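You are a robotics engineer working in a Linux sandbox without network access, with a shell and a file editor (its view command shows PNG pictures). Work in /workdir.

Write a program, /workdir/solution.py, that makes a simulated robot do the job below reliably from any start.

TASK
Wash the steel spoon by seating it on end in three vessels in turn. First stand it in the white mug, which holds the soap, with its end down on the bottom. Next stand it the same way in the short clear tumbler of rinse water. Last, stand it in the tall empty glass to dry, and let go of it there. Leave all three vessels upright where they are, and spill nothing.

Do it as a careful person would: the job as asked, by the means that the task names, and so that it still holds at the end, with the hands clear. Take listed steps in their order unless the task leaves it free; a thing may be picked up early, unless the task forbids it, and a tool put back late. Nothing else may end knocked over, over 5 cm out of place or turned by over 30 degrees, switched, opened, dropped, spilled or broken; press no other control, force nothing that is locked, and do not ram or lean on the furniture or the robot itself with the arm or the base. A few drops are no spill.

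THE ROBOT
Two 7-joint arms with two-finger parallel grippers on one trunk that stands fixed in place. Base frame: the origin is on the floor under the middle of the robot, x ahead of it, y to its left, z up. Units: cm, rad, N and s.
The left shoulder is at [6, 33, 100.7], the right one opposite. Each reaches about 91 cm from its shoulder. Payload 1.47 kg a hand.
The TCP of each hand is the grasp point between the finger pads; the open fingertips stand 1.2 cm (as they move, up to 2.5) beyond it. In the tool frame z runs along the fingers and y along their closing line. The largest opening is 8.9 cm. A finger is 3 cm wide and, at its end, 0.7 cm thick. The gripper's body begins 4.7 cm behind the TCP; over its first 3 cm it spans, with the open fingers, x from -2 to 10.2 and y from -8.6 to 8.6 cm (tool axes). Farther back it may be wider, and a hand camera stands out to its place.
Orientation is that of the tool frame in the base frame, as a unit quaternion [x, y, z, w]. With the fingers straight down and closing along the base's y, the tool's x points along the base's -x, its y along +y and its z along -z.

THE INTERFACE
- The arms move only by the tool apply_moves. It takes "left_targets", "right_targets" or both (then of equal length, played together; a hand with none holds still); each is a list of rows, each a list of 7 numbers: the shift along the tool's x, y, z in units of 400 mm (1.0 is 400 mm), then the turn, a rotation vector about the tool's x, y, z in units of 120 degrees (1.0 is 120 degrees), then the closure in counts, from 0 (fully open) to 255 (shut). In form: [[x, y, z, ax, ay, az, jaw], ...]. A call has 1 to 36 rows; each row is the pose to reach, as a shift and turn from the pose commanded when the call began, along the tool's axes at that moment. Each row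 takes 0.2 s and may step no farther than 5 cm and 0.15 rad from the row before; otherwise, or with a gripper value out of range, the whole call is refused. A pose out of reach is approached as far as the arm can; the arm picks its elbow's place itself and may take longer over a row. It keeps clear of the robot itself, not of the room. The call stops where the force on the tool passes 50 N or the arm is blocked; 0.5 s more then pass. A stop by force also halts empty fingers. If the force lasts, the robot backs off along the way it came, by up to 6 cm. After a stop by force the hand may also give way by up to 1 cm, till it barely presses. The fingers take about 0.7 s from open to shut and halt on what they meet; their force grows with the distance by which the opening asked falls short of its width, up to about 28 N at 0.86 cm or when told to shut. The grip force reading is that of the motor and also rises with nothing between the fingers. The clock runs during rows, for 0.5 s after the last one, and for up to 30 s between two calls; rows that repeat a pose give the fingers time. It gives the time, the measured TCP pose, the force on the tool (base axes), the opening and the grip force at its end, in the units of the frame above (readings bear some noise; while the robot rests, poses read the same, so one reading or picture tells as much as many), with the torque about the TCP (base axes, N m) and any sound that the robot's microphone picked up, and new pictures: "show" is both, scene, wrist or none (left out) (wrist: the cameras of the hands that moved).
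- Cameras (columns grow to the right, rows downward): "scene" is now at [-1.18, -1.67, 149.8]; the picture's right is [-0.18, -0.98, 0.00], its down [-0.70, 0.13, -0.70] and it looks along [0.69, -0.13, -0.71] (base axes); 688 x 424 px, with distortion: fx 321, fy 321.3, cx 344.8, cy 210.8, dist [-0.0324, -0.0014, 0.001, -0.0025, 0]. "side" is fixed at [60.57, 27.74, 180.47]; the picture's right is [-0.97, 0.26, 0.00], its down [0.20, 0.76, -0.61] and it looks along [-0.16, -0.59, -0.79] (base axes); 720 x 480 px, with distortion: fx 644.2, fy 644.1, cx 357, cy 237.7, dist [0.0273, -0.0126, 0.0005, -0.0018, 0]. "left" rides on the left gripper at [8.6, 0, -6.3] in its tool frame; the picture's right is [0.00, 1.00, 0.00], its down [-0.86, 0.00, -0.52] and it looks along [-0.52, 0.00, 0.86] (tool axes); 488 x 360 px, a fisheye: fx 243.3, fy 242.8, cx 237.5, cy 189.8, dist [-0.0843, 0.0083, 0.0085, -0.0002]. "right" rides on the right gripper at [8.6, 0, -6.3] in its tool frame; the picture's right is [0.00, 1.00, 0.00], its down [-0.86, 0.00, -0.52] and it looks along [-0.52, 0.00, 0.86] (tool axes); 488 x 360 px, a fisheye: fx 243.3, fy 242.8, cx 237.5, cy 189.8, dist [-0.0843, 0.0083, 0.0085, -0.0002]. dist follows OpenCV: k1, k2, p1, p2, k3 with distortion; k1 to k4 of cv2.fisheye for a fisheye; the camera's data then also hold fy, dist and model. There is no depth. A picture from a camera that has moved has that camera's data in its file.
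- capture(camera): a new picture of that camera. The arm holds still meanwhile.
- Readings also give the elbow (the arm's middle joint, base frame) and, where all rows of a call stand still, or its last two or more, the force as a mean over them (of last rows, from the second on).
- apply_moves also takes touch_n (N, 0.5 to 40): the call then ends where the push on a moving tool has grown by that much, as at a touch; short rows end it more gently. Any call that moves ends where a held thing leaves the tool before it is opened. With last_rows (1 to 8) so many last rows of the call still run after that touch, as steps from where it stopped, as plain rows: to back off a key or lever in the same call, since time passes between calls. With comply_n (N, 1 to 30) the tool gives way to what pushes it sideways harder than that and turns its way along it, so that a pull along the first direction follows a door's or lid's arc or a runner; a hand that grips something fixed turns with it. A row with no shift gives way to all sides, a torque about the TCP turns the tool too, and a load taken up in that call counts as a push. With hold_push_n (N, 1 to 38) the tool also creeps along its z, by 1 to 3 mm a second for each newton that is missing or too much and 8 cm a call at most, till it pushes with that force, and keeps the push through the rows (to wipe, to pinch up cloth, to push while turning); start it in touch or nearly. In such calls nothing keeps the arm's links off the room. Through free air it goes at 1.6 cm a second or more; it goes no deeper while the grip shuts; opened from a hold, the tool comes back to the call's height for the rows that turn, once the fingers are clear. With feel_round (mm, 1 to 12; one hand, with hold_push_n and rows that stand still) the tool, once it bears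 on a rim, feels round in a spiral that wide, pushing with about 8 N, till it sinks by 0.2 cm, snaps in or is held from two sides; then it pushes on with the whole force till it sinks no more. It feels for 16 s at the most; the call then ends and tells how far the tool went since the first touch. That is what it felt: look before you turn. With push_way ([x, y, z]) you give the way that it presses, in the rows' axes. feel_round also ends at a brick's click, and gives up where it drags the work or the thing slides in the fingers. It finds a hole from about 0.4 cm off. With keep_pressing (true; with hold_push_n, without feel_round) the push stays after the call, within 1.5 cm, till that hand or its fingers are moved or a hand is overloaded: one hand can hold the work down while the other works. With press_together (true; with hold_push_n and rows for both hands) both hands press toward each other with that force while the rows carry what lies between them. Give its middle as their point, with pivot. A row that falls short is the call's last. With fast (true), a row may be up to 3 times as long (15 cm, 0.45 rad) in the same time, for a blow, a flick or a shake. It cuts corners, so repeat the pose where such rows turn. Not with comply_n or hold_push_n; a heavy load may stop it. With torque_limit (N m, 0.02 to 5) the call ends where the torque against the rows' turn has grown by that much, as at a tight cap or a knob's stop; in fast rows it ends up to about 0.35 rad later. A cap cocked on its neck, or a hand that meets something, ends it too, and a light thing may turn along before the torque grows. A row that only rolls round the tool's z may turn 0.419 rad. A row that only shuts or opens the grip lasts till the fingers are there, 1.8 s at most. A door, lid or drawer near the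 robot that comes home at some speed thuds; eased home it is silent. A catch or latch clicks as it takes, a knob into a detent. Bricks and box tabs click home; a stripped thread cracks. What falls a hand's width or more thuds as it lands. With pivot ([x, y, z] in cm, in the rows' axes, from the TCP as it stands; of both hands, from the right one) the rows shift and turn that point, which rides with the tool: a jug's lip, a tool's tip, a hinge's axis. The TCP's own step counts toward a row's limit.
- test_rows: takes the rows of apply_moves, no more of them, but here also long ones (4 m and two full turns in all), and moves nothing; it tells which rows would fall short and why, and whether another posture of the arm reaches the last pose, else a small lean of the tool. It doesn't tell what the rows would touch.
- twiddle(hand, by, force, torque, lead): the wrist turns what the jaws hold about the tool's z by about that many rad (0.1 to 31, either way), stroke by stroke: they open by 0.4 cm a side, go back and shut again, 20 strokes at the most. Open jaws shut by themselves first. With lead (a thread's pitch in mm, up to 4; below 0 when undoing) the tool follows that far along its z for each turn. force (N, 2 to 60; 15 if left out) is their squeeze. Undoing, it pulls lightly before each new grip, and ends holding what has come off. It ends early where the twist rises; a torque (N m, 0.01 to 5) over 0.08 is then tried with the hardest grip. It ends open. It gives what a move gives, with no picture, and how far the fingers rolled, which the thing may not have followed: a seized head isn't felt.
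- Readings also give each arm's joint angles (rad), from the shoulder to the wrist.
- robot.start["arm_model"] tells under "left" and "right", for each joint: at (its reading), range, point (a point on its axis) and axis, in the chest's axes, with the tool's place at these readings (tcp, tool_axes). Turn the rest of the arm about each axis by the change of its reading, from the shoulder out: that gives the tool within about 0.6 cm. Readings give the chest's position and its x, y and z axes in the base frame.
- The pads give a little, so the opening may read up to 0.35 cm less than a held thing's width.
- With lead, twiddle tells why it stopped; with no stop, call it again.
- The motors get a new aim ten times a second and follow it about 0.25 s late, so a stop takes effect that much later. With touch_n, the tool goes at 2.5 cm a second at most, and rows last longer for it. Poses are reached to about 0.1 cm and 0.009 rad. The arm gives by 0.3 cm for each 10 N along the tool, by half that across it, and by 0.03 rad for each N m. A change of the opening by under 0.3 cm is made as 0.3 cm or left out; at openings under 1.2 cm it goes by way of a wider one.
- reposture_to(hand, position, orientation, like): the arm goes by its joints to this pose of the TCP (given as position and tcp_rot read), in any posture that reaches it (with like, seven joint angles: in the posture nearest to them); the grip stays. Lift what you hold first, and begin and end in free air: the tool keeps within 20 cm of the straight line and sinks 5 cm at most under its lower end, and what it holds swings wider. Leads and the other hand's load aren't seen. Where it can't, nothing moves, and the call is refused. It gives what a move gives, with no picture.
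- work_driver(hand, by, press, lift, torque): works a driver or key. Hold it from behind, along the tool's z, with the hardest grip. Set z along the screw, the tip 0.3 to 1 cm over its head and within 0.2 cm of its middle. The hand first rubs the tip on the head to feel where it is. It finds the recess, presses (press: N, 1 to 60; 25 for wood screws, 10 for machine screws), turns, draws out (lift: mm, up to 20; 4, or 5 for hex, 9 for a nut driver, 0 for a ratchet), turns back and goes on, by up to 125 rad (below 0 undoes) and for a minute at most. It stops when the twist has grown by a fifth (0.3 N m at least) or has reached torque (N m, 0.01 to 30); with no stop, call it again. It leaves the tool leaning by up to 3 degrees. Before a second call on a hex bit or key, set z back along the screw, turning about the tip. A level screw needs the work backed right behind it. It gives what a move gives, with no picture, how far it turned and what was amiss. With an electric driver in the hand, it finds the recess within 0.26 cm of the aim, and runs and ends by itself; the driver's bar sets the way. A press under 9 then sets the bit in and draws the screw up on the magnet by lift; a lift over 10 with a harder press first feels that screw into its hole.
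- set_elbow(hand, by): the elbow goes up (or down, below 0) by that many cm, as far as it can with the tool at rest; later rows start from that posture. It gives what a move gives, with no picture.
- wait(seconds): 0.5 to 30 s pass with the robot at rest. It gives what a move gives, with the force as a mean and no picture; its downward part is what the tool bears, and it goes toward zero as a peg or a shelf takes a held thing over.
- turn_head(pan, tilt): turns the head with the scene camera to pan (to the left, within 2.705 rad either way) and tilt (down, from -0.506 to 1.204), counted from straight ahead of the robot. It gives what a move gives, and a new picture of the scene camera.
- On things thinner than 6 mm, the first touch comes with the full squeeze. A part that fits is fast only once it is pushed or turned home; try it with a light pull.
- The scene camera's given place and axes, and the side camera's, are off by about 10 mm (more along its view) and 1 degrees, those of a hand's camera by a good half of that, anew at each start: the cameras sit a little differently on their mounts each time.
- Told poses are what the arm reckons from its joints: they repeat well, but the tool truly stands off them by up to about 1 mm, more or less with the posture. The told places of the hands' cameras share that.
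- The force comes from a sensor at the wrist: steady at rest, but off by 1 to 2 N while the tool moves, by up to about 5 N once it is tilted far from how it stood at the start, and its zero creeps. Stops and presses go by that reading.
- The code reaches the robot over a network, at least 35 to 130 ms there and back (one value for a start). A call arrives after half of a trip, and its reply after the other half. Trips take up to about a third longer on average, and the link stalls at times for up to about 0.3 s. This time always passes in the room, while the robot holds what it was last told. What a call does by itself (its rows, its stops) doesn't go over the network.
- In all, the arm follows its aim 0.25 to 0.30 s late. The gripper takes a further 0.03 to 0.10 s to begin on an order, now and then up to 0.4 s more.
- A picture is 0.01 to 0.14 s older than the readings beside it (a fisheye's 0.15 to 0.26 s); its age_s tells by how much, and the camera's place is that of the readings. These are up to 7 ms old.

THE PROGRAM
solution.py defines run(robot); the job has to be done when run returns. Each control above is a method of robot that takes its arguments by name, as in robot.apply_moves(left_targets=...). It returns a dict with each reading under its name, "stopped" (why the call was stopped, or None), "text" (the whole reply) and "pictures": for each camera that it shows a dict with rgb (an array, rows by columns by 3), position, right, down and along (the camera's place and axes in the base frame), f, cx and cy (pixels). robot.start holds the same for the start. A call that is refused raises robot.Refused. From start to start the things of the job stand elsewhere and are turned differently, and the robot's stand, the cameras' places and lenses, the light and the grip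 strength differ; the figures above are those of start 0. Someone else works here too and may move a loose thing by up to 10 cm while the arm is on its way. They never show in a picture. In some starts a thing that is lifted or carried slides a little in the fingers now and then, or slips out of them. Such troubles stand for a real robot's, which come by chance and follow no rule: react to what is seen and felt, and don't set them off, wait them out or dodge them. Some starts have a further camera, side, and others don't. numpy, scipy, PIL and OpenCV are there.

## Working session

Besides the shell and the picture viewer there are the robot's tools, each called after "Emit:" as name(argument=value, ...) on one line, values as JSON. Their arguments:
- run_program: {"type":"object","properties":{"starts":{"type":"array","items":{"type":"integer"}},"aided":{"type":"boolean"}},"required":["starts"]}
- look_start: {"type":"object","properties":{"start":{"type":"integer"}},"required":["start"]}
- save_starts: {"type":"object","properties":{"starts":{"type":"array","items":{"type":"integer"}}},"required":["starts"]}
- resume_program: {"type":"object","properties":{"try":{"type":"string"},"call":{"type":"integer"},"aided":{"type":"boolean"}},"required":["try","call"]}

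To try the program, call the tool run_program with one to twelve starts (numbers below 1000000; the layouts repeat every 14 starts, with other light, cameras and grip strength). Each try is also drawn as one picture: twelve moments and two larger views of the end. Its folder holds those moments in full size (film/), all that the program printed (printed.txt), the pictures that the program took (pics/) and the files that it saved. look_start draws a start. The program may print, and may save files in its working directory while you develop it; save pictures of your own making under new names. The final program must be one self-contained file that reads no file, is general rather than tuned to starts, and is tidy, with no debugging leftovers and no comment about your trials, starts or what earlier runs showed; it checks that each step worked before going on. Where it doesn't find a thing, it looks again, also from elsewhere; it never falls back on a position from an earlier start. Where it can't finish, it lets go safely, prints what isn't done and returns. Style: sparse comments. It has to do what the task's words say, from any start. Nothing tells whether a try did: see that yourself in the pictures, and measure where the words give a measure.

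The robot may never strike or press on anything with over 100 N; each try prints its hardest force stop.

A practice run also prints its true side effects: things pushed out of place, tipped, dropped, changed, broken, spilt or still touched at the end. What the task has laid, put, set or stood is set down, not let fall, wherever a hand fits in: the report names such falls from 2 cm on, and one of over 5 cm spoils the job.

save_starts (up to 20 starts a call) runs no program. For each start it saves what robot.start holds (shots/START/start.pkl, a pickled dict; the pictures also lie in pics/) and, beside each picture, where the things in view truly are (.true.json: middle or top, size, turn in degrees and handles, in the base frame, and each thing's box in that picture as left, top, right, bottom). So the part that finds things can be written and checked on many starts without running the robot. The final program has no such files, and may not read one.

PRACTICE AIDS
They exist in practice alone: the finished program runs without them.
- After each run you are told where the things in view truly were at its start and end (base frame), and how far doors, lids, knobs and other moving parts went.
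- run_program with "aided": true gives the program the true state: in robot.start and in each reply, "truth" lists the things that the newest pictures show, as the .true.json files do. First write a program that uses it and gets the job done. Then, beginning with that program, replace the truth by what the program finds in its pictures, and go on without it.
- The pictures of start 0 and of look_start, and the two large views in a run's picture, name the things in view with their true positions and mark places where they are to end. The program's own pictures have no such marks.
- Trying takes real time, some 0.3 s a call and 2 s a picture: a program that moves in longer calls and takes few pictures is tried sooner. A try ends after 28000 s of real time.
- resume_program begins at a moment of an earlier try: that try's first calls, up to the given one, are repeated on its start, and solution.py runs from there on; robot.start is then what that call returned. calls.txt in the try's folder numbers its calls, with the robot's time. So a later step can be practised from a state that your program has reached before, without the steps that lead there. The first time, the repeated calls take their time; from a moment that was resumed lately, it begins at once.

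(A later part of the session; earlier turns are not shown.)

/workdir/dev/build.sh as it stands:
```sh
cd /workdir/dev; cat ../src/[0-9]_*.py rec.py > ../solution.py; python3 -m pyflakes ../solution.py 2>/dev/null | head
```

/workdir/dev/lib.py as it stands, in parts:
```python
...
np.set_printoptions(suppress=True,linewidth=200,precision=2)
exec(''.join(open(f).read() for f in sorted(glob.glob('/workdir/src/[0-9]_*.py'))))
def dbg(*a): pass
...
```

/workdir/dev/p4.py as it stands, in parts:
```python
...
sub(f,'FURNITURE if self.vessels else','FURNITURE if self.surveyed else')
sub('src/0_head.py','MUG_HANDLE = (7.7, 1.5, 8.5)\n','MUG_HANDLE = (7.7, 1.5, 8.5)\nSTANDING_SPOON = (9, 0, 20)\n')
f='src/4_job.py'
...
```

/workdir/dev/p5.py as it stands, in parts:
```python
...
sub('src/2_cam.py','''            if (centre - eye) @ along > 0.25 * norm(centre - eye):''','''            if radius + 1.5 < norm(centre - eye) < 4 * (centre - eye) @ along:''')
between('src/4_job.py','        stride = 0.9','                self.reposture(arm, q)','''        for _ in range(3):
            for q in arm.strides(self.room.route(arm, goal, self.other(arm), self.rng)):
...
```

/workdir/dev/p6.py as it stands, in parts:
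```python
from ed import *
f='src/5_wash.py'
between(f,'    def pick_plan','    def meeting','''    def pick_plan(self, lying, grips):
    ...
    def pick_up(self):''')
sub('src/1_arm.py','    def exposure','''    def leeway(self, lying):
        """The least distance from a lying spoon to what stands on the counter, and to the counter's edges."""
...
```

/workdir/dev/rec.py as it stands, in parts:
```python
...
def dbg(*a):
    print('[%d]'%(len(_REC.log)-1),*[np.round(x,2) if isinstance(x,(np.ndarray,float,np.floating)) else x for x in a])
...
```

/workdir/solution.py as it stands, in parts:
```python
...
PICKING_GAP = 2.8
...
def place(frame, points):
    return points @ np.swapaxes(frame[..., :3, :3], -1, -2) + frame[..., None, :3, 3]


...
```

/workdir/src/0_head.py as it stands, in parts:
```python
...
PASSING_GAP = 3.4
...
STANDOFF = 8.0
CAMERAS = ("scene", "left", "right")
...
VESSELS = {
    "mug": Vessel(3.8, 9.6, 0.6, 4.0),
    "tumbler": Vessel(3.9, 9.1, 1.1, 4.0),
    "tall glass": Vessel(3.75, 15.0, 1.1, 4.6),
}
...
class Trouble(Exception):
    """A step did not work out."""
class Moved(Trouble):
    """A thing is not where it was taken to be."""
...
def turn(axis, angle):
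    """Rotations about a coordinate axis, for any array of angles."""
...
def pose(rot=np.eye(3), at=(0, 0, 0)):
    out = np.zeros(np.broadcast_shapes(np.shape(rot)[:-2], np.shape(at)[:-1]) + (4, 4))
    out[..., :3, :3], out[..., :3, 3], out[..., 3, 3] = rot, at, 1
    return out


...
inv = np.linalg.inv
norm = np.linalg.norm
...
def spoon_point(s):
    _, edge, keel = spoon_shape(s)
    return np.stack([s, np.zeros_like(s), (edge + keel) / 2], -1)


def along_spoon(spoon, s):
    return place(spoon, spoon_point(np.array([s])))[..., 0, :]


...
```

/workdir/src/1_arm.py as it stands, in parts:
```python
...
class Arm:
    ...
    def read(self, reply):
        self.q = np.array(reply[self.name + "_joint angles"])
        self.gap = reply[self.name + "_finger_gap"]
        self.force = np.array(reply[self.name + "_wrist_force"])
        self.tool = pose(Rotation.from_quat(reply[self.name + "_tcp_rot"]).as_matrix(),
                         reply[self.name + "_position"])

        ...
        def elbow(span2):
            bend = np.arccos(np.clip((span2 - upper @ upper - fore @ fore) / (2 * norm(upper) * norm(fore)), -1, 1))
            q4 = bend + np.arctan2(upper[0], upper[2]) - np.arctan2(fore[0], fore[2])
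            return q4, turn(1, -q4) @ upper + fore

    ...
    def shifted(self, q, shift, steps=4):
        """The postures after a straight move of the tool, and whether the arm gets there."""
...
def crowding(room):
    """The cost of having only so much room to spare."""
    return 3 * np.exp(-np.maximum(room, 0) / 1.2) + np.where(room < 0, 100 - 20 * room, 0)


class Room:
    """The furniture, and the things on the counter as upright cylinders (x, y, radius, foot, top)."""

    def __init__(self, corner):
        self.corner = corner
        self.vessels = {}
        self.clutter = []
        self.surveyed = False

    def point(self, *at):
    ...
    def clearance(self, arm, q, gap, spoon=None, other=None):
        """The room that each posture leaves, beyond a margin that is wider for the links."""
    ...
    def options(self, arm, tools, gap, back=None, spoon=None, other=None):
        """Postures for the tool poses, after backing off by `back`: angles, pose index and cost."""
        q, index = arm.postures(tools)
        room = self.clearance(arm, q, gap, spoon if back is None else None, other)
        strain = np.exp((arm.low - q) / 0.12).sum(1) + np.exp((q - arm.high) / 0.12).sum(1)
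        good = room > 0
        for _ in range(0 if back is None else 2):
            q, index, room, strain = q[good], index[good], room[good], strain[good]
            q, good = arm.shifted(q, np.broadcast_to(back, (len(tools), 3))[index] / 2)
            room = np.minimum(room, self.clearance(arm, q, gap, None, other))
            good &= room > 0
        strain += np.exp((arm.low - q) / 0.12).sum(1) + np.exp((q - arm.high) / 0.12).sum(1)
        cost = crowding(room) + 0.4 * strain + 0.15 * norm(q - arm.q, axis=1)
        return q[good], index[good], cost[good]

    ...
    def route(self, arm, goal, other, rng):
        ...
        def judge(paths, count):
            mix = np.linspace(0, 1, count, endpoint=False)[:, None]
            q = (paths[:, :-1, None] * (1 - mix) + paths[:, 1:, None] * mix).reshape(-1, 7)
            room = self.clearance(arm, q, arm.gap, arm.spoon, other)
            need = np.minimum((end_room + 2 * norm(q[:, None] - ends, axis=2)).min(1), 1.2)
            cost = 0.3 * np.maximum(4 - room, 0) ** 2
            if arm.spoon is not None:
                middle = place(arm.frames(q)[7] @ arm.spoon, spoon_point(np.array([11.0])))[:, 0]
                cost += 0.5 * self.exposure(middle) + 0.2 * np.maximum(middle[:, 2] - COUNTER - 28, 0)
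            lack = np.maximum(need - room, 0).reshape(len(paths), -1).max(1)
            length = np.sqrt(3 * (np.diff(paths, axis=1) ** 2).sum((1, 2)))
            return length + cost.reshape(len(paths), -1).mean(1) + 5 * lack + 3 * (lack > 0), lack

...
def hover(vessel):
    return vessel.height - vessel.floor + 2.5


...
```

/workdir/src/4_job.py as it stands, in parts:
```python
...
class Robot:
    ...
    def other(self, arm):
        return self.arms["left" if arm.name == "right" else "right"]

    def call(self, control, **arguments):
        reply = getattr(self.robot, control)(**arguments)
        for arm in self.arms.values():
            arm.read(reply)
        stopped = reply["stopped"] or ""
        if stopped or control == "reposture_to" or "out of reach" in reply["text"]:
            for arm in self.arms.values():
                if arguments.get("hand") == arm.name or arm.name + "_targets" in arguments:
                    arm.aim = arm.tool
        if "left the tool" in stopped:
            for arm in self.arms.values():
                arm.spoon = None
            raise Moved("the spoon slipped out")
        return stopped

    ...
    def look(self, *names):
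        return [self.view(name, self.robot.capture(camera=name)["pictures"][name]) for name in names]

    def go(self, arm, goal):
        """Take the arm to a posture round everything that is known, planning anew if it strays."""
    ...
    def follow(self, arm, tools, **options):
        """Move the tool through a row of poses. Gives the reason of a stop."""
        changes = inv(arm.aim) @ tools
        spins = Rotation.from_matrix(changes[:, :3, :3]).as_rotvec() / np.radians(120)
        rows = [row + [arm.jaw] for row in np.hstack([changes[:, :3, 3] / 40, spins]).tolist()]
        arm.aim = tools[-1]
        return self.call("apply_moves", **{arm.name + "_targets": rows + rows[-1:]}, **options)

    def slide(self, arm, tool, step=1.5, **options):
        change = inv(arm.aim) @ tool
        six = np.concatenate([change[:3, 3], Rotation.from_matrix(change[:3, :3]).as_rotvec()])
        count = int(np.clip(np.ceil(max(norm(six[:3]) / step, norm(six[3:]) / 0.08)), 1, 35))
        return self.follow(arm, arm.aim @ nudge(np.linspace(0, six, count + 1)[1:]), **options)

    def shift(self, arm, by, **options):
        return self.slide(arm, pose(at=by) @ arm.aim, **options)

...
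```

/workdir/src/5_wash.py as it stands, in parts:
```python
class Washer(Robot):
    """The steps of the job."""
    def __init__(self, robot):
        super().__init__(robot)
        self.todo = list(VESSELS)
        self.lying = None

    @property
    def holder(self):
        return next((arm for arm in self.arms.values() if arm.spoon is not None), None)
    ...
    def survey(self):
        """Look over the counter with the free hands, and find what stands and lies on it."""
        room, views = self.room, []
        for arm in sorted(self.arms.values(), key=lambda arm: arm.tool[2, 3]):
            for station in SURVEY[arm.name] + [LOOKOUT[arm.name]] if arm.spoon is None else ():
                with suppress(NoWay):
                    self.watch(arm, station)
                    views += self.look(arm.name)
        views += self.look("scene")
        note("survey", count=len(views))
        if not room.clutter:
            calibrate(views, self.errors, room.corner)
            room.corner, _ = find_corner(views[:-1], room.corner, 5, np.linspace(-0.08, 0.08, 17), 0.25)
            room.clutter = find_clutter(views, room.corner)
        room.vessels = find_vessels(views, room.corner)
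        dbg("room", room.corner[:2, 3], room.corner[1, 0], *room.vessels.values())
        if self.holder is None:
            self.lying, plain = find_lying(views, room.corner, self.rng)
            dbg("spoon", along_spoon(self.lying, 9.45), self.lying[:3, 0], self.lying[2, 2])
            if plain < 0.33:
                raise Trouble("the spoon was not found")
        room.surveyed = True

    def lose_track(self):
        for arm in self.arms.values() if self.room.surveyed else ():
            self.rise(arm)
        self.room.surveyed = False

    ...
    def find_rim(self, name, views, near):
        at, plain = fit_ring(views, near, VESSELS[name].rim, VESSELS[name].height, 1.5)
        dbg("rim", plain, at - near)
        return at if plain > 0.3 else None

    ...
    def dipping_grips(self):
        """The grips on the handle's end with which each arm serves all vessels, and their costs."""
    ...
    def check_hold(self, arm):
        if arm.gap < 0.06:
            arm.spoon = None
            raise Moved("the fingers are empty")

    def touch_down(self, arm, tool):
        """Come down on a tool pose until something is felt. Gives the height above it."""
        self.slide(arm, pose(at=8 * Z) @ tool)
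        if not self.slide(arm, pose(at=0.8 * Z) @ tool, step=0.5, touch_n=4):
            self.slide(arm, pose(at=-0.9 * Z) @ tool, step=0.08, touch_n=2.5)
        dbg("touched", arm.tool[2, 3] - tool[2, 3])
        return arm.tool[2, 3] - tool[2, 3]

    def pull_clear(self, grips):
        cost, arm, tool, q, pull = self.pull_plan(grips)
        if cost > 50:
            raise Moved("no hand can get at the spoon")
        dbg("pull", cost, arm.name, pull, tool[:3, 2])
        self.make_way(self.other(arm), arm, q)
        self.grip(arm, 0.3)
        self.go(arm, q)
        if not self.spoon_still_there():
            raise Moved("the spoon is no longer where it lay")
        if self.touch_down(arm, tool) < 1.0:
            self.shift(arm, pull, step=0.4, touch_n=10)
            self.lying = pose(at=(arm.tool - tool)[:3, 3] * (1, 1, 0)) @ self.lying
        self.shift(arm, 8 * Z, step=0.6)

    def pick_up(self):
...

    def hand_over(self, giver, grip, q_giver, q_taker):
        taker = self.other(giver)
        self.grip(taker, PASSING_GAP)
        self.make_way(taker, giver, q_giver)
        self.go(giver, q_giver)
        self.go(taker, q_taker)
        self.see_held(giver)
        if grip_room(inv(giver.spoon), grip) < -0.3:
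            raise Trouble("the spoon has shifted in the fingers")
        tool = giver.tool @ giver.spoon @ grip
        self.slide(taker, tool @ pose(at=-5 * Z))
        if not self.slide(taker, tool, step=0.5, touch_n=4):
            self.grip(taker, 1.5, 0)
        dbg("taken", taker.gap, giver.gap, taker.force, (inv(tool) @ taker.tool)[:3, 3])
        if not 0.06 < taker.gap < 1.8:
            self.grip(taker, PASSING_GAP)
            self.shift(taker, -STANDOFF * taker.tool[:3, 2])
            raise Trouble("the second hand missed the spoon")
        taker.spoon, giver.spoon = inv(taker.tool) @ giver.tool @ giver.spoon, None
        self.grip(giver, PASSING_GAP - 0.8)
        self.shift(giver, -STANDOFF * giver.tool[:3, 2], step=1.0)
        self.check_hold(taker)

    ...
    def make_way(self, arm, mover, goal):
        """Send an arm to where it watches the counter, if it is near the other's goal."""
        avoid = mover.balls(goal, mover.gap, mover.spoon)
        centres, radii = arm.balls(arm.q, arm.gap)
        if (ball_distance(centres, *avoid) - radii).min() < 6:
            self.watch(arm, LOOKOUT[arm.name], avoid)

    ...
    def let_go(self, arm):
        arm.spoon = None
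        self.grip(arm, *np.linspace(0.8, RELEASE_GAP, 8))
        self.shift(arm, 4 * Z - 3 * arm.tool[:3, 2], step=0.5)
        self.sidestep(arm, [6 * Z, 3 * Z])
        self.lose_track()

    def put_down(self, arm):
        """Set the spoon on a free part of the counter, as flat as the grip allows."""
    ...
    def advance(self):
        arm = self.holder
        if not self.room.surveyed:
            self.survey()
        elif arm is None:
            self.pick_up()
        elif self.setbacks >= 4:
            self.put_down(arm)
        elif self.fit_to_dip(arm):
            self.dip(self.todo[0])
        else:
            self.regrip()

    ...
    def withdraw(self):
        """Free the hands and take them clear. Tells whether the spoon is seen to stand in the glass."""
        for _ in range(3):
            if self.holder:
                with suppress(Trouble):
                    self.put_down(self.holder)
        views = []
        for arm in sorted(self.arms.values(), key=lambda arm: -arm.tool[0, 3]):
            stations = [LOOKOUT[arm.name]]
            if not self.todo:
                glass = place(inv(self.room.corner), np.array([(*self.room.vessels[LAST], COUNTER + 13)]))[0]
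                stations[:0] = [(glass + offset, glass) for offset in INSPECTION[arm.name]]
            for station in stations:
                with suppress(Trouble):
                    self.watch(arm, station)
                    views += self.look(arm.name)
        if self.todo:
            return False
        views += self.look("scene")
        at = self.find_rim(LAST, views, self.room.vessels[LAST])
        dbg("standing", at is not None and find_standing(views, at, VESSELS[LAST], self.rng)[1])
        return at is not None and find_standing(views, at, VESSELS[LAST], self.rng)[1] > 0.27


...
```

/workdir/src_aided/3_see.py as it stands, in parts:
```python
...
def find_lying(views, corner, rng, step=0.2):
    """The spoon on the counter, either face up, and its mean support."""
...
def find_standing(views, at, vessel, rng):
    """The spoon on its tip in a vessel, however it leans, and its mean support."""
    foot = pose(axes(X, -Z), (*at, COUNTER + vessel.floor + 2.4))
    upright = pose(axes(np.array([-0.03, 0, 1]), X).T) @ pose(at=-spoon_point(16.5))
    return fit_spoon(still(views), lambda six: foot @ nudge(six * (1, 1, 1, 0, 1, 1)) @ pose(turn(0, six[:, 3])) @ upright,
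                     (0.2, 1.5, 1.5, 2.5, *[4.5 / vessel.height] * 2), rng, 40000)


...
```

```bash
cd /workdir/dev; cat ed.py; cp -r ../src ../src_013; cat > p40.py <<'EOF'
def sub(f,a,b):
    f='/workdir/src/'+f; s=open(f).read(); assert s.count(a)==1,(f,a,s.count(a)); open(f,'w').write(s.replace(a,b))
sub('1_arm.py','''        cost = crowding(room) + 0.4 * strain + 0.15 * norm(q - arm.q, axis=1)
''','''        cost = crowding(room) + folding(q) + 0.4 * strain + 0.15 * norm(q - arm.q, axis=1)
''')
sub('1_arm.py','''            cost = 0.3 * np.maximum(4 - room, 0) ** 2
''','''            cost = 0.3 * np.maximum(4 - room, 0) ** 2 + folding(q)
''')
sub('1_arm.py','''class Room:
''','''def folding(q):
    """The cost of a sharply bent elbow."""
    return 5 * np.maximum(q[..., 3] - 1.95, 0)


class Room:
''')
sub('4_job.py','''        if stopped or control == "reposture_to" or "out of reach" in reply["text"]:
''','''        if stopped or control == "reposture_to" or "hold_push_n" in arguments or "out of reach" in reply["text"]:
''')
sub('5_wash.py','''            self.shift(arm, pull, step=0.4, touch_n=10)
            self.lying = pose(at=(arm.tool - tool)[:3, 3] * (1, 1, 0)) @ self.lying
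        self.shift(arm, 8 * Z, step=0.6)
''','''            press = {"hold_push_n": 5, "push_way": (-arm.aim[2, :3]).tolist()}
            self.follow(arm, pose(at=np.outer(np.linspace(-0.3, 1, 35).clip(0), pull)) @ arm.aim, **press)
        self.shift(arm, 8 * Z, step=0.6)
        self.lose_track()
''')
sub('5_wash.py','''        self.lying = None

''','''        self.lying = None
        self.standing = None

''')
sub('5_wash.py','''            self.lying, plain = find_lying(views, room.corner, self.rng)
            dbg("spoon", along_spoon(self.lying, 9.45), self.lying[:3, 0], self.lying[2, 2])
            if plain < 0.33:
                raise Trouble("the spoon was not found")
        room.surveyed = True
''','''            self.find_spoon(views)
        room.surveyed = True

    def find_spoon(self, views):
        """Look on the counter, then in the vessels. A spoon that has come loose is washed anew."""
        (self.lying, plain), self.standing, name = find_lying(views, self.room.corner, self.rng), None, None
        dbg("spoon", plain, along_spoon(self.lying, 9.45), self.lying[:3, 0], self.lying[2, 2])
        if plain < 0.33:
            fits = {name: find_standing(views, at, VESSELS[name], self.rng) for name, at in self.room.vessels.items()}
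            name = max(fits, key=lambda name: fits[name][1])
            dbg("in vessels", np.array([fit[1] for fit in fits.values()]), along_spoon(fits[name][0], 9.45), fits[name][0][:3, 0])
            if fits[name][1] < 0.27:
                raise Trouble("the spoon was not found")
            self.standing = name, fits[name][0]
        self.todo = [] if self.todo == [name] else list(VESSELS)
''')
sub('5_wash.py','''    def hand_over(self, giver, grip, q_giver, q_taker):
''','''    def pinch(self, arm, tool, touch_n):
        """Come up to a tool pose along the fingers and shut them, or back off if they find nothing."""
        self.slide(arm, tool @ pose(at=-5 * Z))
        if not self.slide(arm, tool, step=0.5, touch_n=touch_n):
            self.grip(arm, 1.5, 0)
        dbg("taken", arm.gap, self.other(arm).gap, arm.force, (inv(tool) @ arm.tool)[:3, 3])
        if not 0.06 < arm.gap < 1.8:
            self.grip(arm, PASSING_GAP)
            self.shift(arm, -STANDOFF * arm.tool[:3, 2])
            raise Trouble(f"the {arm.name} hand missed the spoon")

    def take_out(self, name, spoon):
        """Lift the spoon out of a vessel. It may roll a little as the fingers shut."""
        plans = [(np.inf, None, None, None, None)]
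        spoons = spoon @ SPOON_AXIS @ pose(turn(0, np.array([0, -0.3, 0.3, -0.6, 0.6]))) @ inv(SPOON_AXIS)
        lift = hover(VESSELS[name]) * Z
        for hand, grips in self.dipping_grips().items():
            for arm, (grip, extra) in product([self.arms[hand]], grips):
                tools = spoons @ grip
                q, index, cost = self.room.options(arm, tools, PASSING_GAP, -STANDOFF * tools[:, :3, 2])
                lifted, reached = arm.shifted(q, STANDOFF * tools[index, :3, 2] + lift)
                cost += extra + 0.4 * index + crowding(np.where(reached, self.room.clearance(arm, lifted, 0), -1))
                plans += [(cost[k], arm, grip, tools[index[k]], q[k]) for k in np.argsort(cost)[:1]]
        cost, arm, grip, tool, q = min(plans, key=lambda plan: plan[0])
        self.lose_track()
        if cost > 50:
            raise Trouble(f"no hand can get at the spoon in the {name}")
        dbg("take out", cost, arm.name, tool[:3, 2])
        self.make_way(self.other(arm), arm, q)
        self.grip(arm, PASSING_GAP)
        self.go(arm, q)
        if self.find_rim(name, self.look(*CAMERAS), self.room.vessels[name]) is None:
            raise Moved(f"the {name} is no longer where it stood")
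        self.pinch(arm, tool, 2)
        arm.spoon, self.room.surveyed = inv(grip), True
        self.shift(arm, lift, step=0.5)
        self.check_hold(arm)

    def hand_over(self, giver, grip, q_giver, q_taker):
''')
sub('5_wash.py','''        tool = giver.tool @ giver.spoon @ grip
        self.slide(taker, tool @ pose(at=-5 * Z))
        if not self.slide(taker, tool, step=0.5, touch_n=4):
            self.grip(taker, 1.5, 0)
        dbg("taken", taker.gap, giver.gap, taker.force, (inv(tool) @ taker.tool)[:3, 3])
        if not 0.06 < taker.gap < 1.8:
            self.grip(taker, PASSING_GAP)
            self.shift(taker, -STANDOFF * taker.tool[:3, 2])
            raise Trouble("the second hand missed the spoon")
''','''        self.pinch(taker, giver.tool @ giver.spoon @ grip, 4)
''')
sub('0_head.py','''def along_spoon(spoon, s):
''','''SPOON_AXIS = pose(turn(1, -0.04), spoon_point(16.5))


def along_spoon(spoon, s):
''')
EOF
python3 p40.py; sh build.sh; ls *.py | tr '\n' ' '
```

```text
def sub(f,a,b):
    f='/workdir/'+f; s=open(f).read(); assert s.count(a)==1,(f,a[:40],s.count(a)); open(f,'w').write(s.replace(a,b))
def between(f,a,b,new):
    f='/workdir/'+f; s=open(f).read(); i=s.index(a); j=s.index(b,i) if b else len(s); open(f,'w').write(s[:i]+new+s[j:])
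aided.py base.py common.py dry.py e1.py e10.py e11.py e12.py e13.py e14.py e15.py e16.py e17.py e18.py e19.py e2.py e20.py e21.py e22.py e23.py e24.py e25.py e26.py e27.py e28.py e29.py e3.py e30.py e31.py e32.py e4.py e5.py e6.py e7.py e8.py e9.py ed.py feas.py feas2.py feas3.py force1.py lib.py ov.py ov2.py p1.py p2.py p3.py p4.py p40.py p5.py p6.py rec.py replay.py replay2.py shape.py show.py sol_008.py 
```

```bash
cd /workdir/dev; grep -c "def take_out" ../src/5_wash.py; cat > p41.py <<'EOF'
def sub(f,a,b):
    f='/workdir/src/'+f; s=open(f).read(); assert s.count(a)==1,(f,a,s.count(a)); open(f,'w').write(s.replace(a,b))
W='5_wash.py'
sub(W,'''        self.lose_track()
        if cost > 50:
            raise Trouble(f"no hand can get at the spoon in the {name}")
        dbg("take out", cost, arm.name, tool[:3, 2])
        self.make_way(self.other(arm), arm, q)
        self.grip(arm, PASSING_GAP)
        self.go(arm, q)
''','''        if cost > 50:
            raise Moved(f"no hand can get at the spoon in the {name}")
        dbg("take out", cost, arm.name, tool[:3, 2])
        self.room.clutter.append((*along_spoon(spoon, 3.0)[:2], 2.5, 0, 20))
        try:
            self.approach(arm, q, PASSING_GAP)
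        finally:
            self.room.clutter.pop()
''')
sub(W,'''        arm.spoon, self.room.surveyed = inv(grip), True
''','''        arm.spoon = inv(grip)
''')
sub(W,'''raise Trouble(f"the {arm.name} hand missed the spoon")''','''raise Moved(f"the {arm.name} hand missed the spoon")''')
sub(W,'''        self.make_way(self.other(arm), arm, q)
        self.grip(arm, 0.3)
        self.go(arm, q)
''','''        self.approach(arm, q, 0.3)
''')
sub(W,'''        self.make_way(self.other(arm), arm, q)
        self.grip(arm, PICKING_GAP)
        self.go(arm, q)
''','''        self.approach(arm, q, PICKING_GAP)
''')
sub(W,'''    def touch_down(self, arm, tool):
''','''    def approach(self, arm, q, gap):
        self.make_way(self.other(arm), arm, q)
        self.grip(arm, gap)
        self.go(arm, q)

    def touch_down(self, arm, tool):
''')
sub(W,'''        elif arm is None:
            self.pick_up()
''','''        elif arm is None and self.standing:
            self.take_out(*self.standing)
        elif arm is None:
            self.pick_up()
''')
sub(W,'''                    self.put_down(self.holder)
        views = []
''','''                    self.put_down(self.holder)
        self.lose_track()
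        views = []
''')
EOF
python3 p41.py; sh build.sh
cat > force2.py <<'EOF'


_pick=Washer.pick_up
def _pick_once(s):
    if not getattr(s,'_pulled',0):
        s._pulled=1
        return s.pull_clear(s.dipping_grips())
    return _pick(s)
Washer.pick_up=_pick_once
_call=Washer.call
def _call2(s,control,**k):
    r=_call(s,control,**k)
    which=('mug','tumbler')[int(s.room.corner[0,3]>44.5)]
    if control=='wait' and k['seconds']==2.0 and s.todo[0]==which and not getattr(s,'_put',0):
        s._put=1; s.let_go(s.holder); raise Moved('TEST left in '+which)
    return r
Washer.call=_call2
EOF
cat ../src/[0-9]_*.py force2.py rec.py > ../solution.py
cat > e33.py <<'EOF'
from lib import *
print(spoon_point(1.5),spoon_point(16.5),place(inv(SPOON_AXIS),spoon_point(np.array([0,2.2,7,12,18.9]))))
EOF
python3 e33.py
```

```text
1
[1.5  0.   0.11] [16.5   0.    0.73] [[-16.51   0.     0.19]
 [-14.31   0.    -0.05]
 [ -9.49   0.     0.45]
 [ -4.46   0.     1.06]
 [  2.41   0.     0.32]]
```

```bash
cd /workdir/dev; python3 - <<'EOF'
s=open('force2.py').read()
s=s.replace('''        return s.pull_clear(s.dipping_grips())
''','''        lee=s.room.leeway; L0=s.lying.copy()
        def side(L):
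            d=L[:3,3]-L0[:3,3]
            return lee(L) if abs(d@L0[:3,0])<=0.6*norm(d)+1e-6 else -10
        s.room.leeway=side
        try: return s.pull_clear(s.dipping_grips())
        finally: s.room.leeway=lee
''')
open('force2.py','w').write(s)
EOF
cat ../src/[0-9]_*.py force2.py rec.py > ../solution.py; python3 -m pyflakes ../solution.py
```

```text
python3.13: No module named pyflakes
```

Emit:
run_program(starts=[1,2,3,5,9,10], aided=true)

```text
start 1: the program ran to its end; ended at 605 s after 421 calls; force stops 0; side effects: none; picture: runs/014_start1/film.png
truly, at the start (base frame, cm): spoon middle [62.0, -9.0, 92.4], turned 180.0 degrees; mug middle [48.6, -31.1, 96.2], turned 97.0 degrees; tumbler middle [54.5, -17.5, 96.1], turned -70.0 degrees; tall glass middle [64.2, -36.8, 99.0], turned 179.0 degrees; black pot middle [55.6, 14.5, 96.8], turned -163.0 degrees
truly, at the end (base frame, cm): spoon middle [65.9, -36.0, 101.9], turned -133.0 degrees; mug middle [48.6, -31.1, 96.2], turned 98.0 degrees; tumbler middle [54.5, -17.5, 96.1], turned -70.0 degrees; tall glass middle [64.3, -37.0, 99.0], turned 180.0 degrees; black pot middle [55.6, 14.5, 96.8], turned -163.0 degrees; colander middle [80.3, 11.5, 98.5], turned -148.0 degrees; lid middle [81.2, -33.0, 111.7], turned -158.0 degrees; dressing bottle middle [81.2, -33.0, 101.9], turned -158.0 degrees; dishwasher program dial middle [44.5, -5.0, 79.5], turned to 0.0 degrees (shut 0.0, open 240.0); lid middle [88.0, -17.0, 100.9], turned 180.0 degrees
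truly, parts that move: dishwasher program dial turns from 0 (shut) to 240 (open) degrees: 0 at the start, 0 to 0 on the way, 0 at the end; upper light switch turns from 0 (shut) to 36 (open) degrees: 36 at the start, 36 to 36 on the way, 36 at the end; lower light switch turns from 0 (shut) to 36 (open) degrees: 36 at the start, 36 to 36 on the way, 36 at the end; far dish cupboard door turns from 0 (shut) to 88 (open) degrees: 0 at the start, 0 to 0 on the way, 0 at the end; near dish cupboard door turns from 0 (shut) to 105 (open) degrees: 0 at the start, 0 to 0 on the way, 0 at the end; dishwasher start button slides from 0 (shut) to 2 (open) mm: -0 at the start, -0 to -0 on the way, -0 at the end
Setback: no hand can get at the spoon.
Setback: TEST left in mug.
Setback: no hand can get at the spoon.
  posture off 356 [-0.34  0.    0.34 -0.    0.01 -0.   -0.  ] [ 1.34 -0.   -1.02  1.21  1.54 -0.11 -1.32]
real 1242 cpu 103

start 2: the program ran to its end; ended at 1384 s after 1082 calls; force stops 0; side effects: none; picture: runs/014_start2/film.png
truly, at the start (base frame, cm): spoon middle [67.0, -4.0, 92.4], turned 180.0 degrees; mug middle [69.2, -33.1, 96.2], turned -13.0 degrees; tumbler middle [59.9, -20.3, 96.1], turned -9.0 degrees; tall glass middle [75.8, -13.6, 99.0], turned -122.0 degrees; black pot middle [60.6, 19.5, 96.8], turned -163.0 degrees
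truly, at the end (base frame, cm): spoon middle [59.5, -17.2, 100.0], turned -83.0 degrees; mug middle [69.2, -33.1, 96.2], turned -13.0 degrees; tumbler middle [59.9, -20.3, 96.1], turned -9.0 degrees; tall glass middle [75.8, -13.6, 99.0], turned -122.0 degrees; black pot middle [60.6, 19.5, 96.8], turned -163.0 degrees; colander middle [85.3, 16.5, 98.5], turned -148.0 degrees; lid middle [86.2, -28.0, 111.7], turned -158.0 degrees; dishwasher program dial middle [49.5, 0.0, 79.5], turned to 0.0 degrees (shut 0.0, open 240.0); dressing bottle middle [86.2, -28.0, 101.9], turned -158.0 degrees
truly, parts that move: dishwasher program dial turns from 0 (shut) to 240 (open) degrees: 0 at the start, 0 to 0 on the way, 0 at the end; upper light switch turns from 0 (shut) to 36 (open) degrees: 36 at the start, 36 to 36 on the way, 36 at the end; near dish cupboard door turns from 0 (shut) to 105 (open) degrees: 0 at the start, 0 to 0 on the way, 0 at the end; dishwasher start button slides from 0 (shut) to 2 (open) mm: -0 at the start, -0 to -0 on the way, -0 at the end; far dish cupboard door turns from 0 (shut) to 88 (open) degrees: 0 at the start, 0 to 0 on the way, 0 at the end
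ere it lay.
Setback: no hand can get at the spoon.
Setback: the spoon is no longer where it lay.
Setback: the spoon is no longer where it lay.
Setback: no hand can get at the spoon.
Setback: the spoon is no longer where it lay.
Setback: the spoon is no longer where it lay.
Setback: the spoon is no longer where it lay.
  posture off 849 [ 0.27 -0.   -0.26 -0.   -0.01  0.    0.01] [ 0.65 -0.03 -0.17  1.6  -0.14  1.22  0.82]
Setback: the spoon is no longer where it lay.
Setback: the spoon is no longer where it lay.
Setback: the spoon is no longer where it lay.
Setback: the spoon is no longer where it lay.
  posture off 1061 [-0.31 -0.    0.31  0.   -0.   -0.    0.  ] [ 0.24  0.01  0.16  1.47 -0.19  1.38  1.05]
The spoon is not seen standing in the tall glass.
Not done: standing the spoon in the mug.
Not done: standing the spoon in the tumbler.
Not done: standing the spoon in the tall glass.
real 2753 cpu 257

start 3: the program ran to its end; ended at 1196 s after 922 calls; force stops 0; side effects: none; picture: runs/014_start3/film.png
truly, at the start (base frame, cm): spoon middle [82.3, 14.1, 92.4], turned -173.0 degrees; mug middle [67.7, -9.8, 96.2], turned -5.0 degrees; tumbler middle [64.2, 10.2, 96.1], turned -94.0 degrees; tall glass middle [82.8, 2.4, 99.0], turned 53.0 degrees; freezer door middle [51.3, -49.9, 143.8], turned to 0.0 degrees (shut 0.0, open 78.0)
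truly, at the end (base frame, cm): spoon middle [61.6, 8.2, 99.9], turned 37.0 degrees; mug middle [67.7, -9.8, 96.2], turned -5.0 degrees; tumbler middle [64.2, 10.2, 96.1], turned -94.0 degrees; tall glass middle [82.8, 2.4, 99.0], turned 53.0 degrees; black pot middle [70.6, 44.5, 96.8], turned -163.0 degrees; lid middle [96.2, -3.0, 111.7], turned -158.0 degrees; dishwasher program dial middle [59.5, 25.0, 79.5], turned to 0.0 degrees (shut 0.0, open 240.0); dishwasher start button middle [60.4, -3.0, 78.9], slid to -0.0 (shut 0.0, open 0.2); colander middle [95.3, 41.5, 98.5], turned -148.0 degrees
truly, parts that move: freezer door turns from 0 (shut) to 78 (open) degrees: 0 at the start, 0 to 0 on the way, 0 at the end; dishwasher start button slides from 0 (shut) to 2 (open) mm: -0 at the start, -0 to -0 on the way, -0 at the end; dishwasher program dial turns from 0 (shut) to 240 (open) degrees: 0 at the start, 0 to 0 on the way, 0 at the end; near dish cupboard door turns from 0 (shut) to 105 (open) degrees: 0 at the start, 0 to 0 on the way, 0 at the end; far dish cupboard door turns from 0 (shut) to 88 (open) degrees: 0 at the start, 0 to 0 on the way, 0 at the end; dishwasher power button slides from 0 (shut) to 2 (open) mm: -0 at the start, -0 to -0 on the way, -0 at the end
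8  1.53  2.67  0.59  1.53]
  posture off 163 [-0.12 -0.28  0.35 -0.05 -0.09 -0.19 -0.26] [ 1.59  0.88 -1.5   1.52  2.47  0.7   1.29]
Setback: TEST left in tumbler.
Setback: no hand can get at the spoon.
Setback: no hand can get at the spoon.
Setback: the spoon is no longer where it lay.
Setback: no hand can get at the spoon.
Setback: no hand can get at the spoon.
Setback: no hand can get at the spoon.
Setback: no hand can get at the spoon.
Setback: no hand can get at the spoon.
Setback: no hand can get at the spoon.
Setback: no hand can get at the spoon.
Setback: no hand can get at the spoon.
Setback: no hand can get at the spoon.
Setback: no hand can get at the spoon.
Setback: no hand can get at the spoon.
The spoon is not seen standing in the tall glass.
Not done: standing the spoon in the mug.
Not done: standing the spoon in the tumbler.
Not done: standing the spoon in the tall glass.
real 2568 cpu 234

start 5: the program ran to its end; ended at 1509 s after 1104 calls; force stops 0; side effects: none; picture: runs/014_start5/film.png
truly, at the start (base frame, cm): spoon middle [62.0, -4.0, 92.4], turned 180.0 degrees; mug middle [62.1, -33.5, 96.2], turned -19.0 degrees; tumbler middle [56.1, -19.6, 96.1], turned 170.0 degrees; tall glass middle [71.0, -13.8, 99.0], turned 174.0 degrees; black pot middle [55.6, 19.5, 96.8], turned -163.0 degrees
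truly, at the end (base frame, cm): spoon middle [62.9, -32.2, 99.8], turned -165.0 degrees; mug middle [62.1, -33.5, 96.2], turned -19.0 degrees; tumbler middle [56.1, -19.6, 96.1], turned 170.0 degrees; tall glass middle [71.0, -13.8, 99.0], turned 174.0 degrees; black pot middle [55.6, 19.5, 96.8], turned -163.0 degrees; lid middle [81.2, -28.0, 111.7], turned -158.0 degrees; dressing bottle middle [81.2, -28.0, 101.9], turned -158.0 degrees; colander middle [80.3, 16.5, 98.5], turned -148.0 degrees; dishwasher start button middle [45.4, -28.0, 78.9], slid to -0.0 (shut 0.0, open 0.2)
truly, parts that move: dishwasher program dial turns from 0 (shut) to 240 (open) degrees: 0 at the start, 0 to 0 on the way, 0 at the end; dishwasher power button slides from 0 (shut) to 2 (open) mm: -0 at the start, -0 to -0 on the way, -0 at the end; dishwasher start button slides from 0 (shut) to 2 (open) mm: -0 at the start, -0 to -0 on the way, -0 at the end; far dish cupboard door turns from 0 (shut) to 88 (open) degrees: 0 at the start, 0 to 0 on the way, 0 at the end; upper light switch turns from 0 (shut) to 36 (open) degrees: 36 at the start, 36 to 36 on the way, 36 at the end; lower light switch turns from 0 (shut) to 36 (open) degrees: 36 at the start, 36 to 36 on the way, 36 at the end; near dish cupboard door turns from 0 (shut) to 105 (open) degrees: 0 at the start, 0 to 0 on the way, 0 at the end
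etback: the spoon is no longer where it lay.
Setback: no hand can get at the spoon.
Setback: the spoon is no longer where it lay.
Setback: no hand can get at the spoon.
Setback: the spoon is no longer where it lay.
  posture off 881 [ 0.3   0.   -0.29  0.   -0.01 -0.    0.01] [ 0.01 -0.03  0.43  1.52 -0.09  1.32  0.6 ]
Setback: the spoon is no longer where it lay.
  posture off 908 [-0.34 -0.03  0.36 -0.   -0.04  0.01  0.02] [ 2.12  0.05 -1.17  1.58 -0.32  1.12  1.06]
  posture off 940 [ 0.25 -0.01 -0.23  0.01 -0.03 -0.01  0.02] [ 0.31 -0.07 -0.02  1.39  0.14  1.48  1.03]
Setback: the spoon is no longer where it lay.
Setback: the spoon is no longer where it lay.
Setback: the spoon is no longer where it lay.
The spoon is not seen standing in the tall glass.
Not done: standing the spoon in the mug.
Not done: standing the spoon in the tumbler.
Not done: standing the spoon in the tall glass.
real 3153 cpu 278

start 9: the program ran to its end; ended at 1210 s after 937 calls; force stops 0; side effects: none; picture: runs/014_start9/film.png
truly, at the start (base frame, cm): spoon middle [71.7, -9.7, 92.4], turned 0.0 degrees; mug middle [49.5, -34.9, 96.2], turned 72.0 degrees; tumbler middle [56.2, -20.8, 96.1], turned -136.0 degrees; tall glass middle [63.5, -34.1, 99.0], turned 121.0 degrees; black pot middle [55.6, 14.5, 96.8], turned -163.0 degrees
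truly, at the end (base frame, cm): spoon middle [50.0, -34.2, 99.8], turned -117.0 degrees; mug middle [49.5, -34.9, 96.2], turned 72.0 degrees; tumbler middle [56.2, -20.8, 96.1], turned -136.0 degrees; tall glass middle [63.5, -34.1, 99.0], turned 121.0 degrees; black pot middle [55.6, 14.5, 96.8], turned -163.0 degrees; colander middle [80.3, 11.5, 98.5], turned -148.0 degrees; lid middle [81.2, -33.0, 111.7], turned -158.0 degrees; dishwasher power button middle [45.4, 1.0, 78.9], slid to -0.0 (shut 0.0, open 0.2); dishwasher program dial middle [44.5, -5.0, 79.5], turned to 0.0 degrees (shut 0.0, open 240.0); dressing bottle middle [81.2, -33.0, 101.9], turned -158.0 degrees; lid middle [88.0, -17.0, 100.9], turned 180.0 degrees; side plate middle [93.5, 8.0, 139.6], turned -180.0 degrees; parsley jar middle [88.0, -17.0, 96.4], turned 180.0 degrees
truly, parts that move: dishwasher program dial turns from 0 (shut) to 240 (open) degrees: 0 at the start, 0 to 0 on the way, 0 at the end; dishwasher power button slides from 0 (shut) to 2 (open) mm: -0 at the start, -0 to -0 on the way, -0 at the end; lower light switch turns from 0 (shut) to 36 (open) degrees: 36 at the start, 36 to 36 on the way, 36 at the end; near dish cupboard door turns from 0 (shut) to 105 (open) degrees: 0 at the start, 0 to 0 on the way, 0 at the end; dishwasher start button slides from 0 (shut) to 2 (open) mm: -0 at the start, -0 to -0 on the way, -0 at the end
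16  0.83  0.22]
Setback: no hand can get at the spoon.
Setback: the spoon is no longer where it lay.
  posture off 485 [-0.34  0.    0.35  0.   -0.02 -0.    0.01] [-0.17  0.04  0.33  1.32  0.01  1.5   1.49]
Setback: no hand can get at the spoon.
Setback: no hand can get at the spoon.
  posture off 556 [-0.29  0.    0.28 -0.    0.01  0.   -0.  ] [ 0.44 -0.05 -0.11  1.53  0.01  1.37 -0.37]
Setback: no hand can get at the spoon.
Setback: no hand can get at the spoon in the mug.
Setback: no hand can get at the spoon.
Setback: no hand can get at the spoon.
Setback: no hand can get at the spoon.
Setback: no hand can get at the spoon.
Setback: no hand can get at the spoon.
Setback: the right hand missed the spoon.
The spoon is not seen standing in the tall glass.
Not done: standing the spoon in the mug.
Not done: standing the spoon in the tumbler.
Not done: standing the spoon in the tall glass.
real 2630 cpu 274

start 10: the program ran to its end; ended at 697 s after 537 calls; force stops 0; side effects: none; picture: runs/014_start10/film.png
truly, at the start (base frame, cm): spoon middle [66.0, -5.1, 92.4], turned 2.0 degrees; mug middle [53.7, -24.6, 96.2], turned -106.0 degrees; tumbler middle [50.5, -6.5, 96.1], turned 88.0 degrees; tall glass middle [73.8, -16.7, 99.0], turned 146.0 degrees; black pot middle [60.6, 19.5, 96.8], turned -163.0 degrees
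truly, at the end (base frame, cm): spoon middle [73.0, -15.1, 101.9], turned -73.0 degrees; mug middle [53.7, -24.6, 96.2], turned -106.0 degrees; tumbler middle [50.5, -6.5, 96.1], turned 88.0 degrees; tall glass middle [73.8, -16.7, 99.0], turned 146.0 degrees; black pot middle [60.6, 19.5, 96.8], turned -163.0 degrees; colander middle [85.3, 16.5, 98.5], turned -148.0 degrees; lid middle [86.2, -28.0, 111.7], turned -158.0 degrees; dishwasher power button middle [50.4, 6.0, 78.9], slid to -0.0 (shut 0.0, open 0.2); dishwasher program dial middle [49.5, 0.0, 79.5], turned to 0.0 degrees (shut 0.0, open 240.0); dressing bottle middle [86.2, -28.0, 101.9], turned -158.0 degrees; lid middle [93.0, -12.0, 100.9], turned 180.0 degrees; dishwasher start button middle [50.4, -28.0, 78.9], slid to -0.0 (shut 0.0, open 0.2)
truly, parts that move: dishwasher program dial turns from 0 (shut) to 240 (open) degrees: 0 at the start, 0 to 0 on the way, 0 at the end; dishwasher power button slides from 0 (shut) to 2 (open) mm: -0 at the start, -0 to -0 on the way, -0 at the end; dishwasher start button slides from 0 (shut) to 2 (open) mm: -0 at the start, -0 to -0 on the way, -0 at the end; upper light switch turns from 0 (shut) to 36 (open) degrees: 36 at the start, 36 to 36 on the way, 36 at the end; lower light switch turns from 0 (shut) to 36 (open) degrees: 36 at the start, 36 to 36 on the way, 36 at the end
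Setback: TEST left in tumbler.
Setback: no hand can get at the spoon.
Setback: the spoon has shifted in the fingers.
The spoon is not seen standing in the tall glass.
real 1542 cpu 116
```

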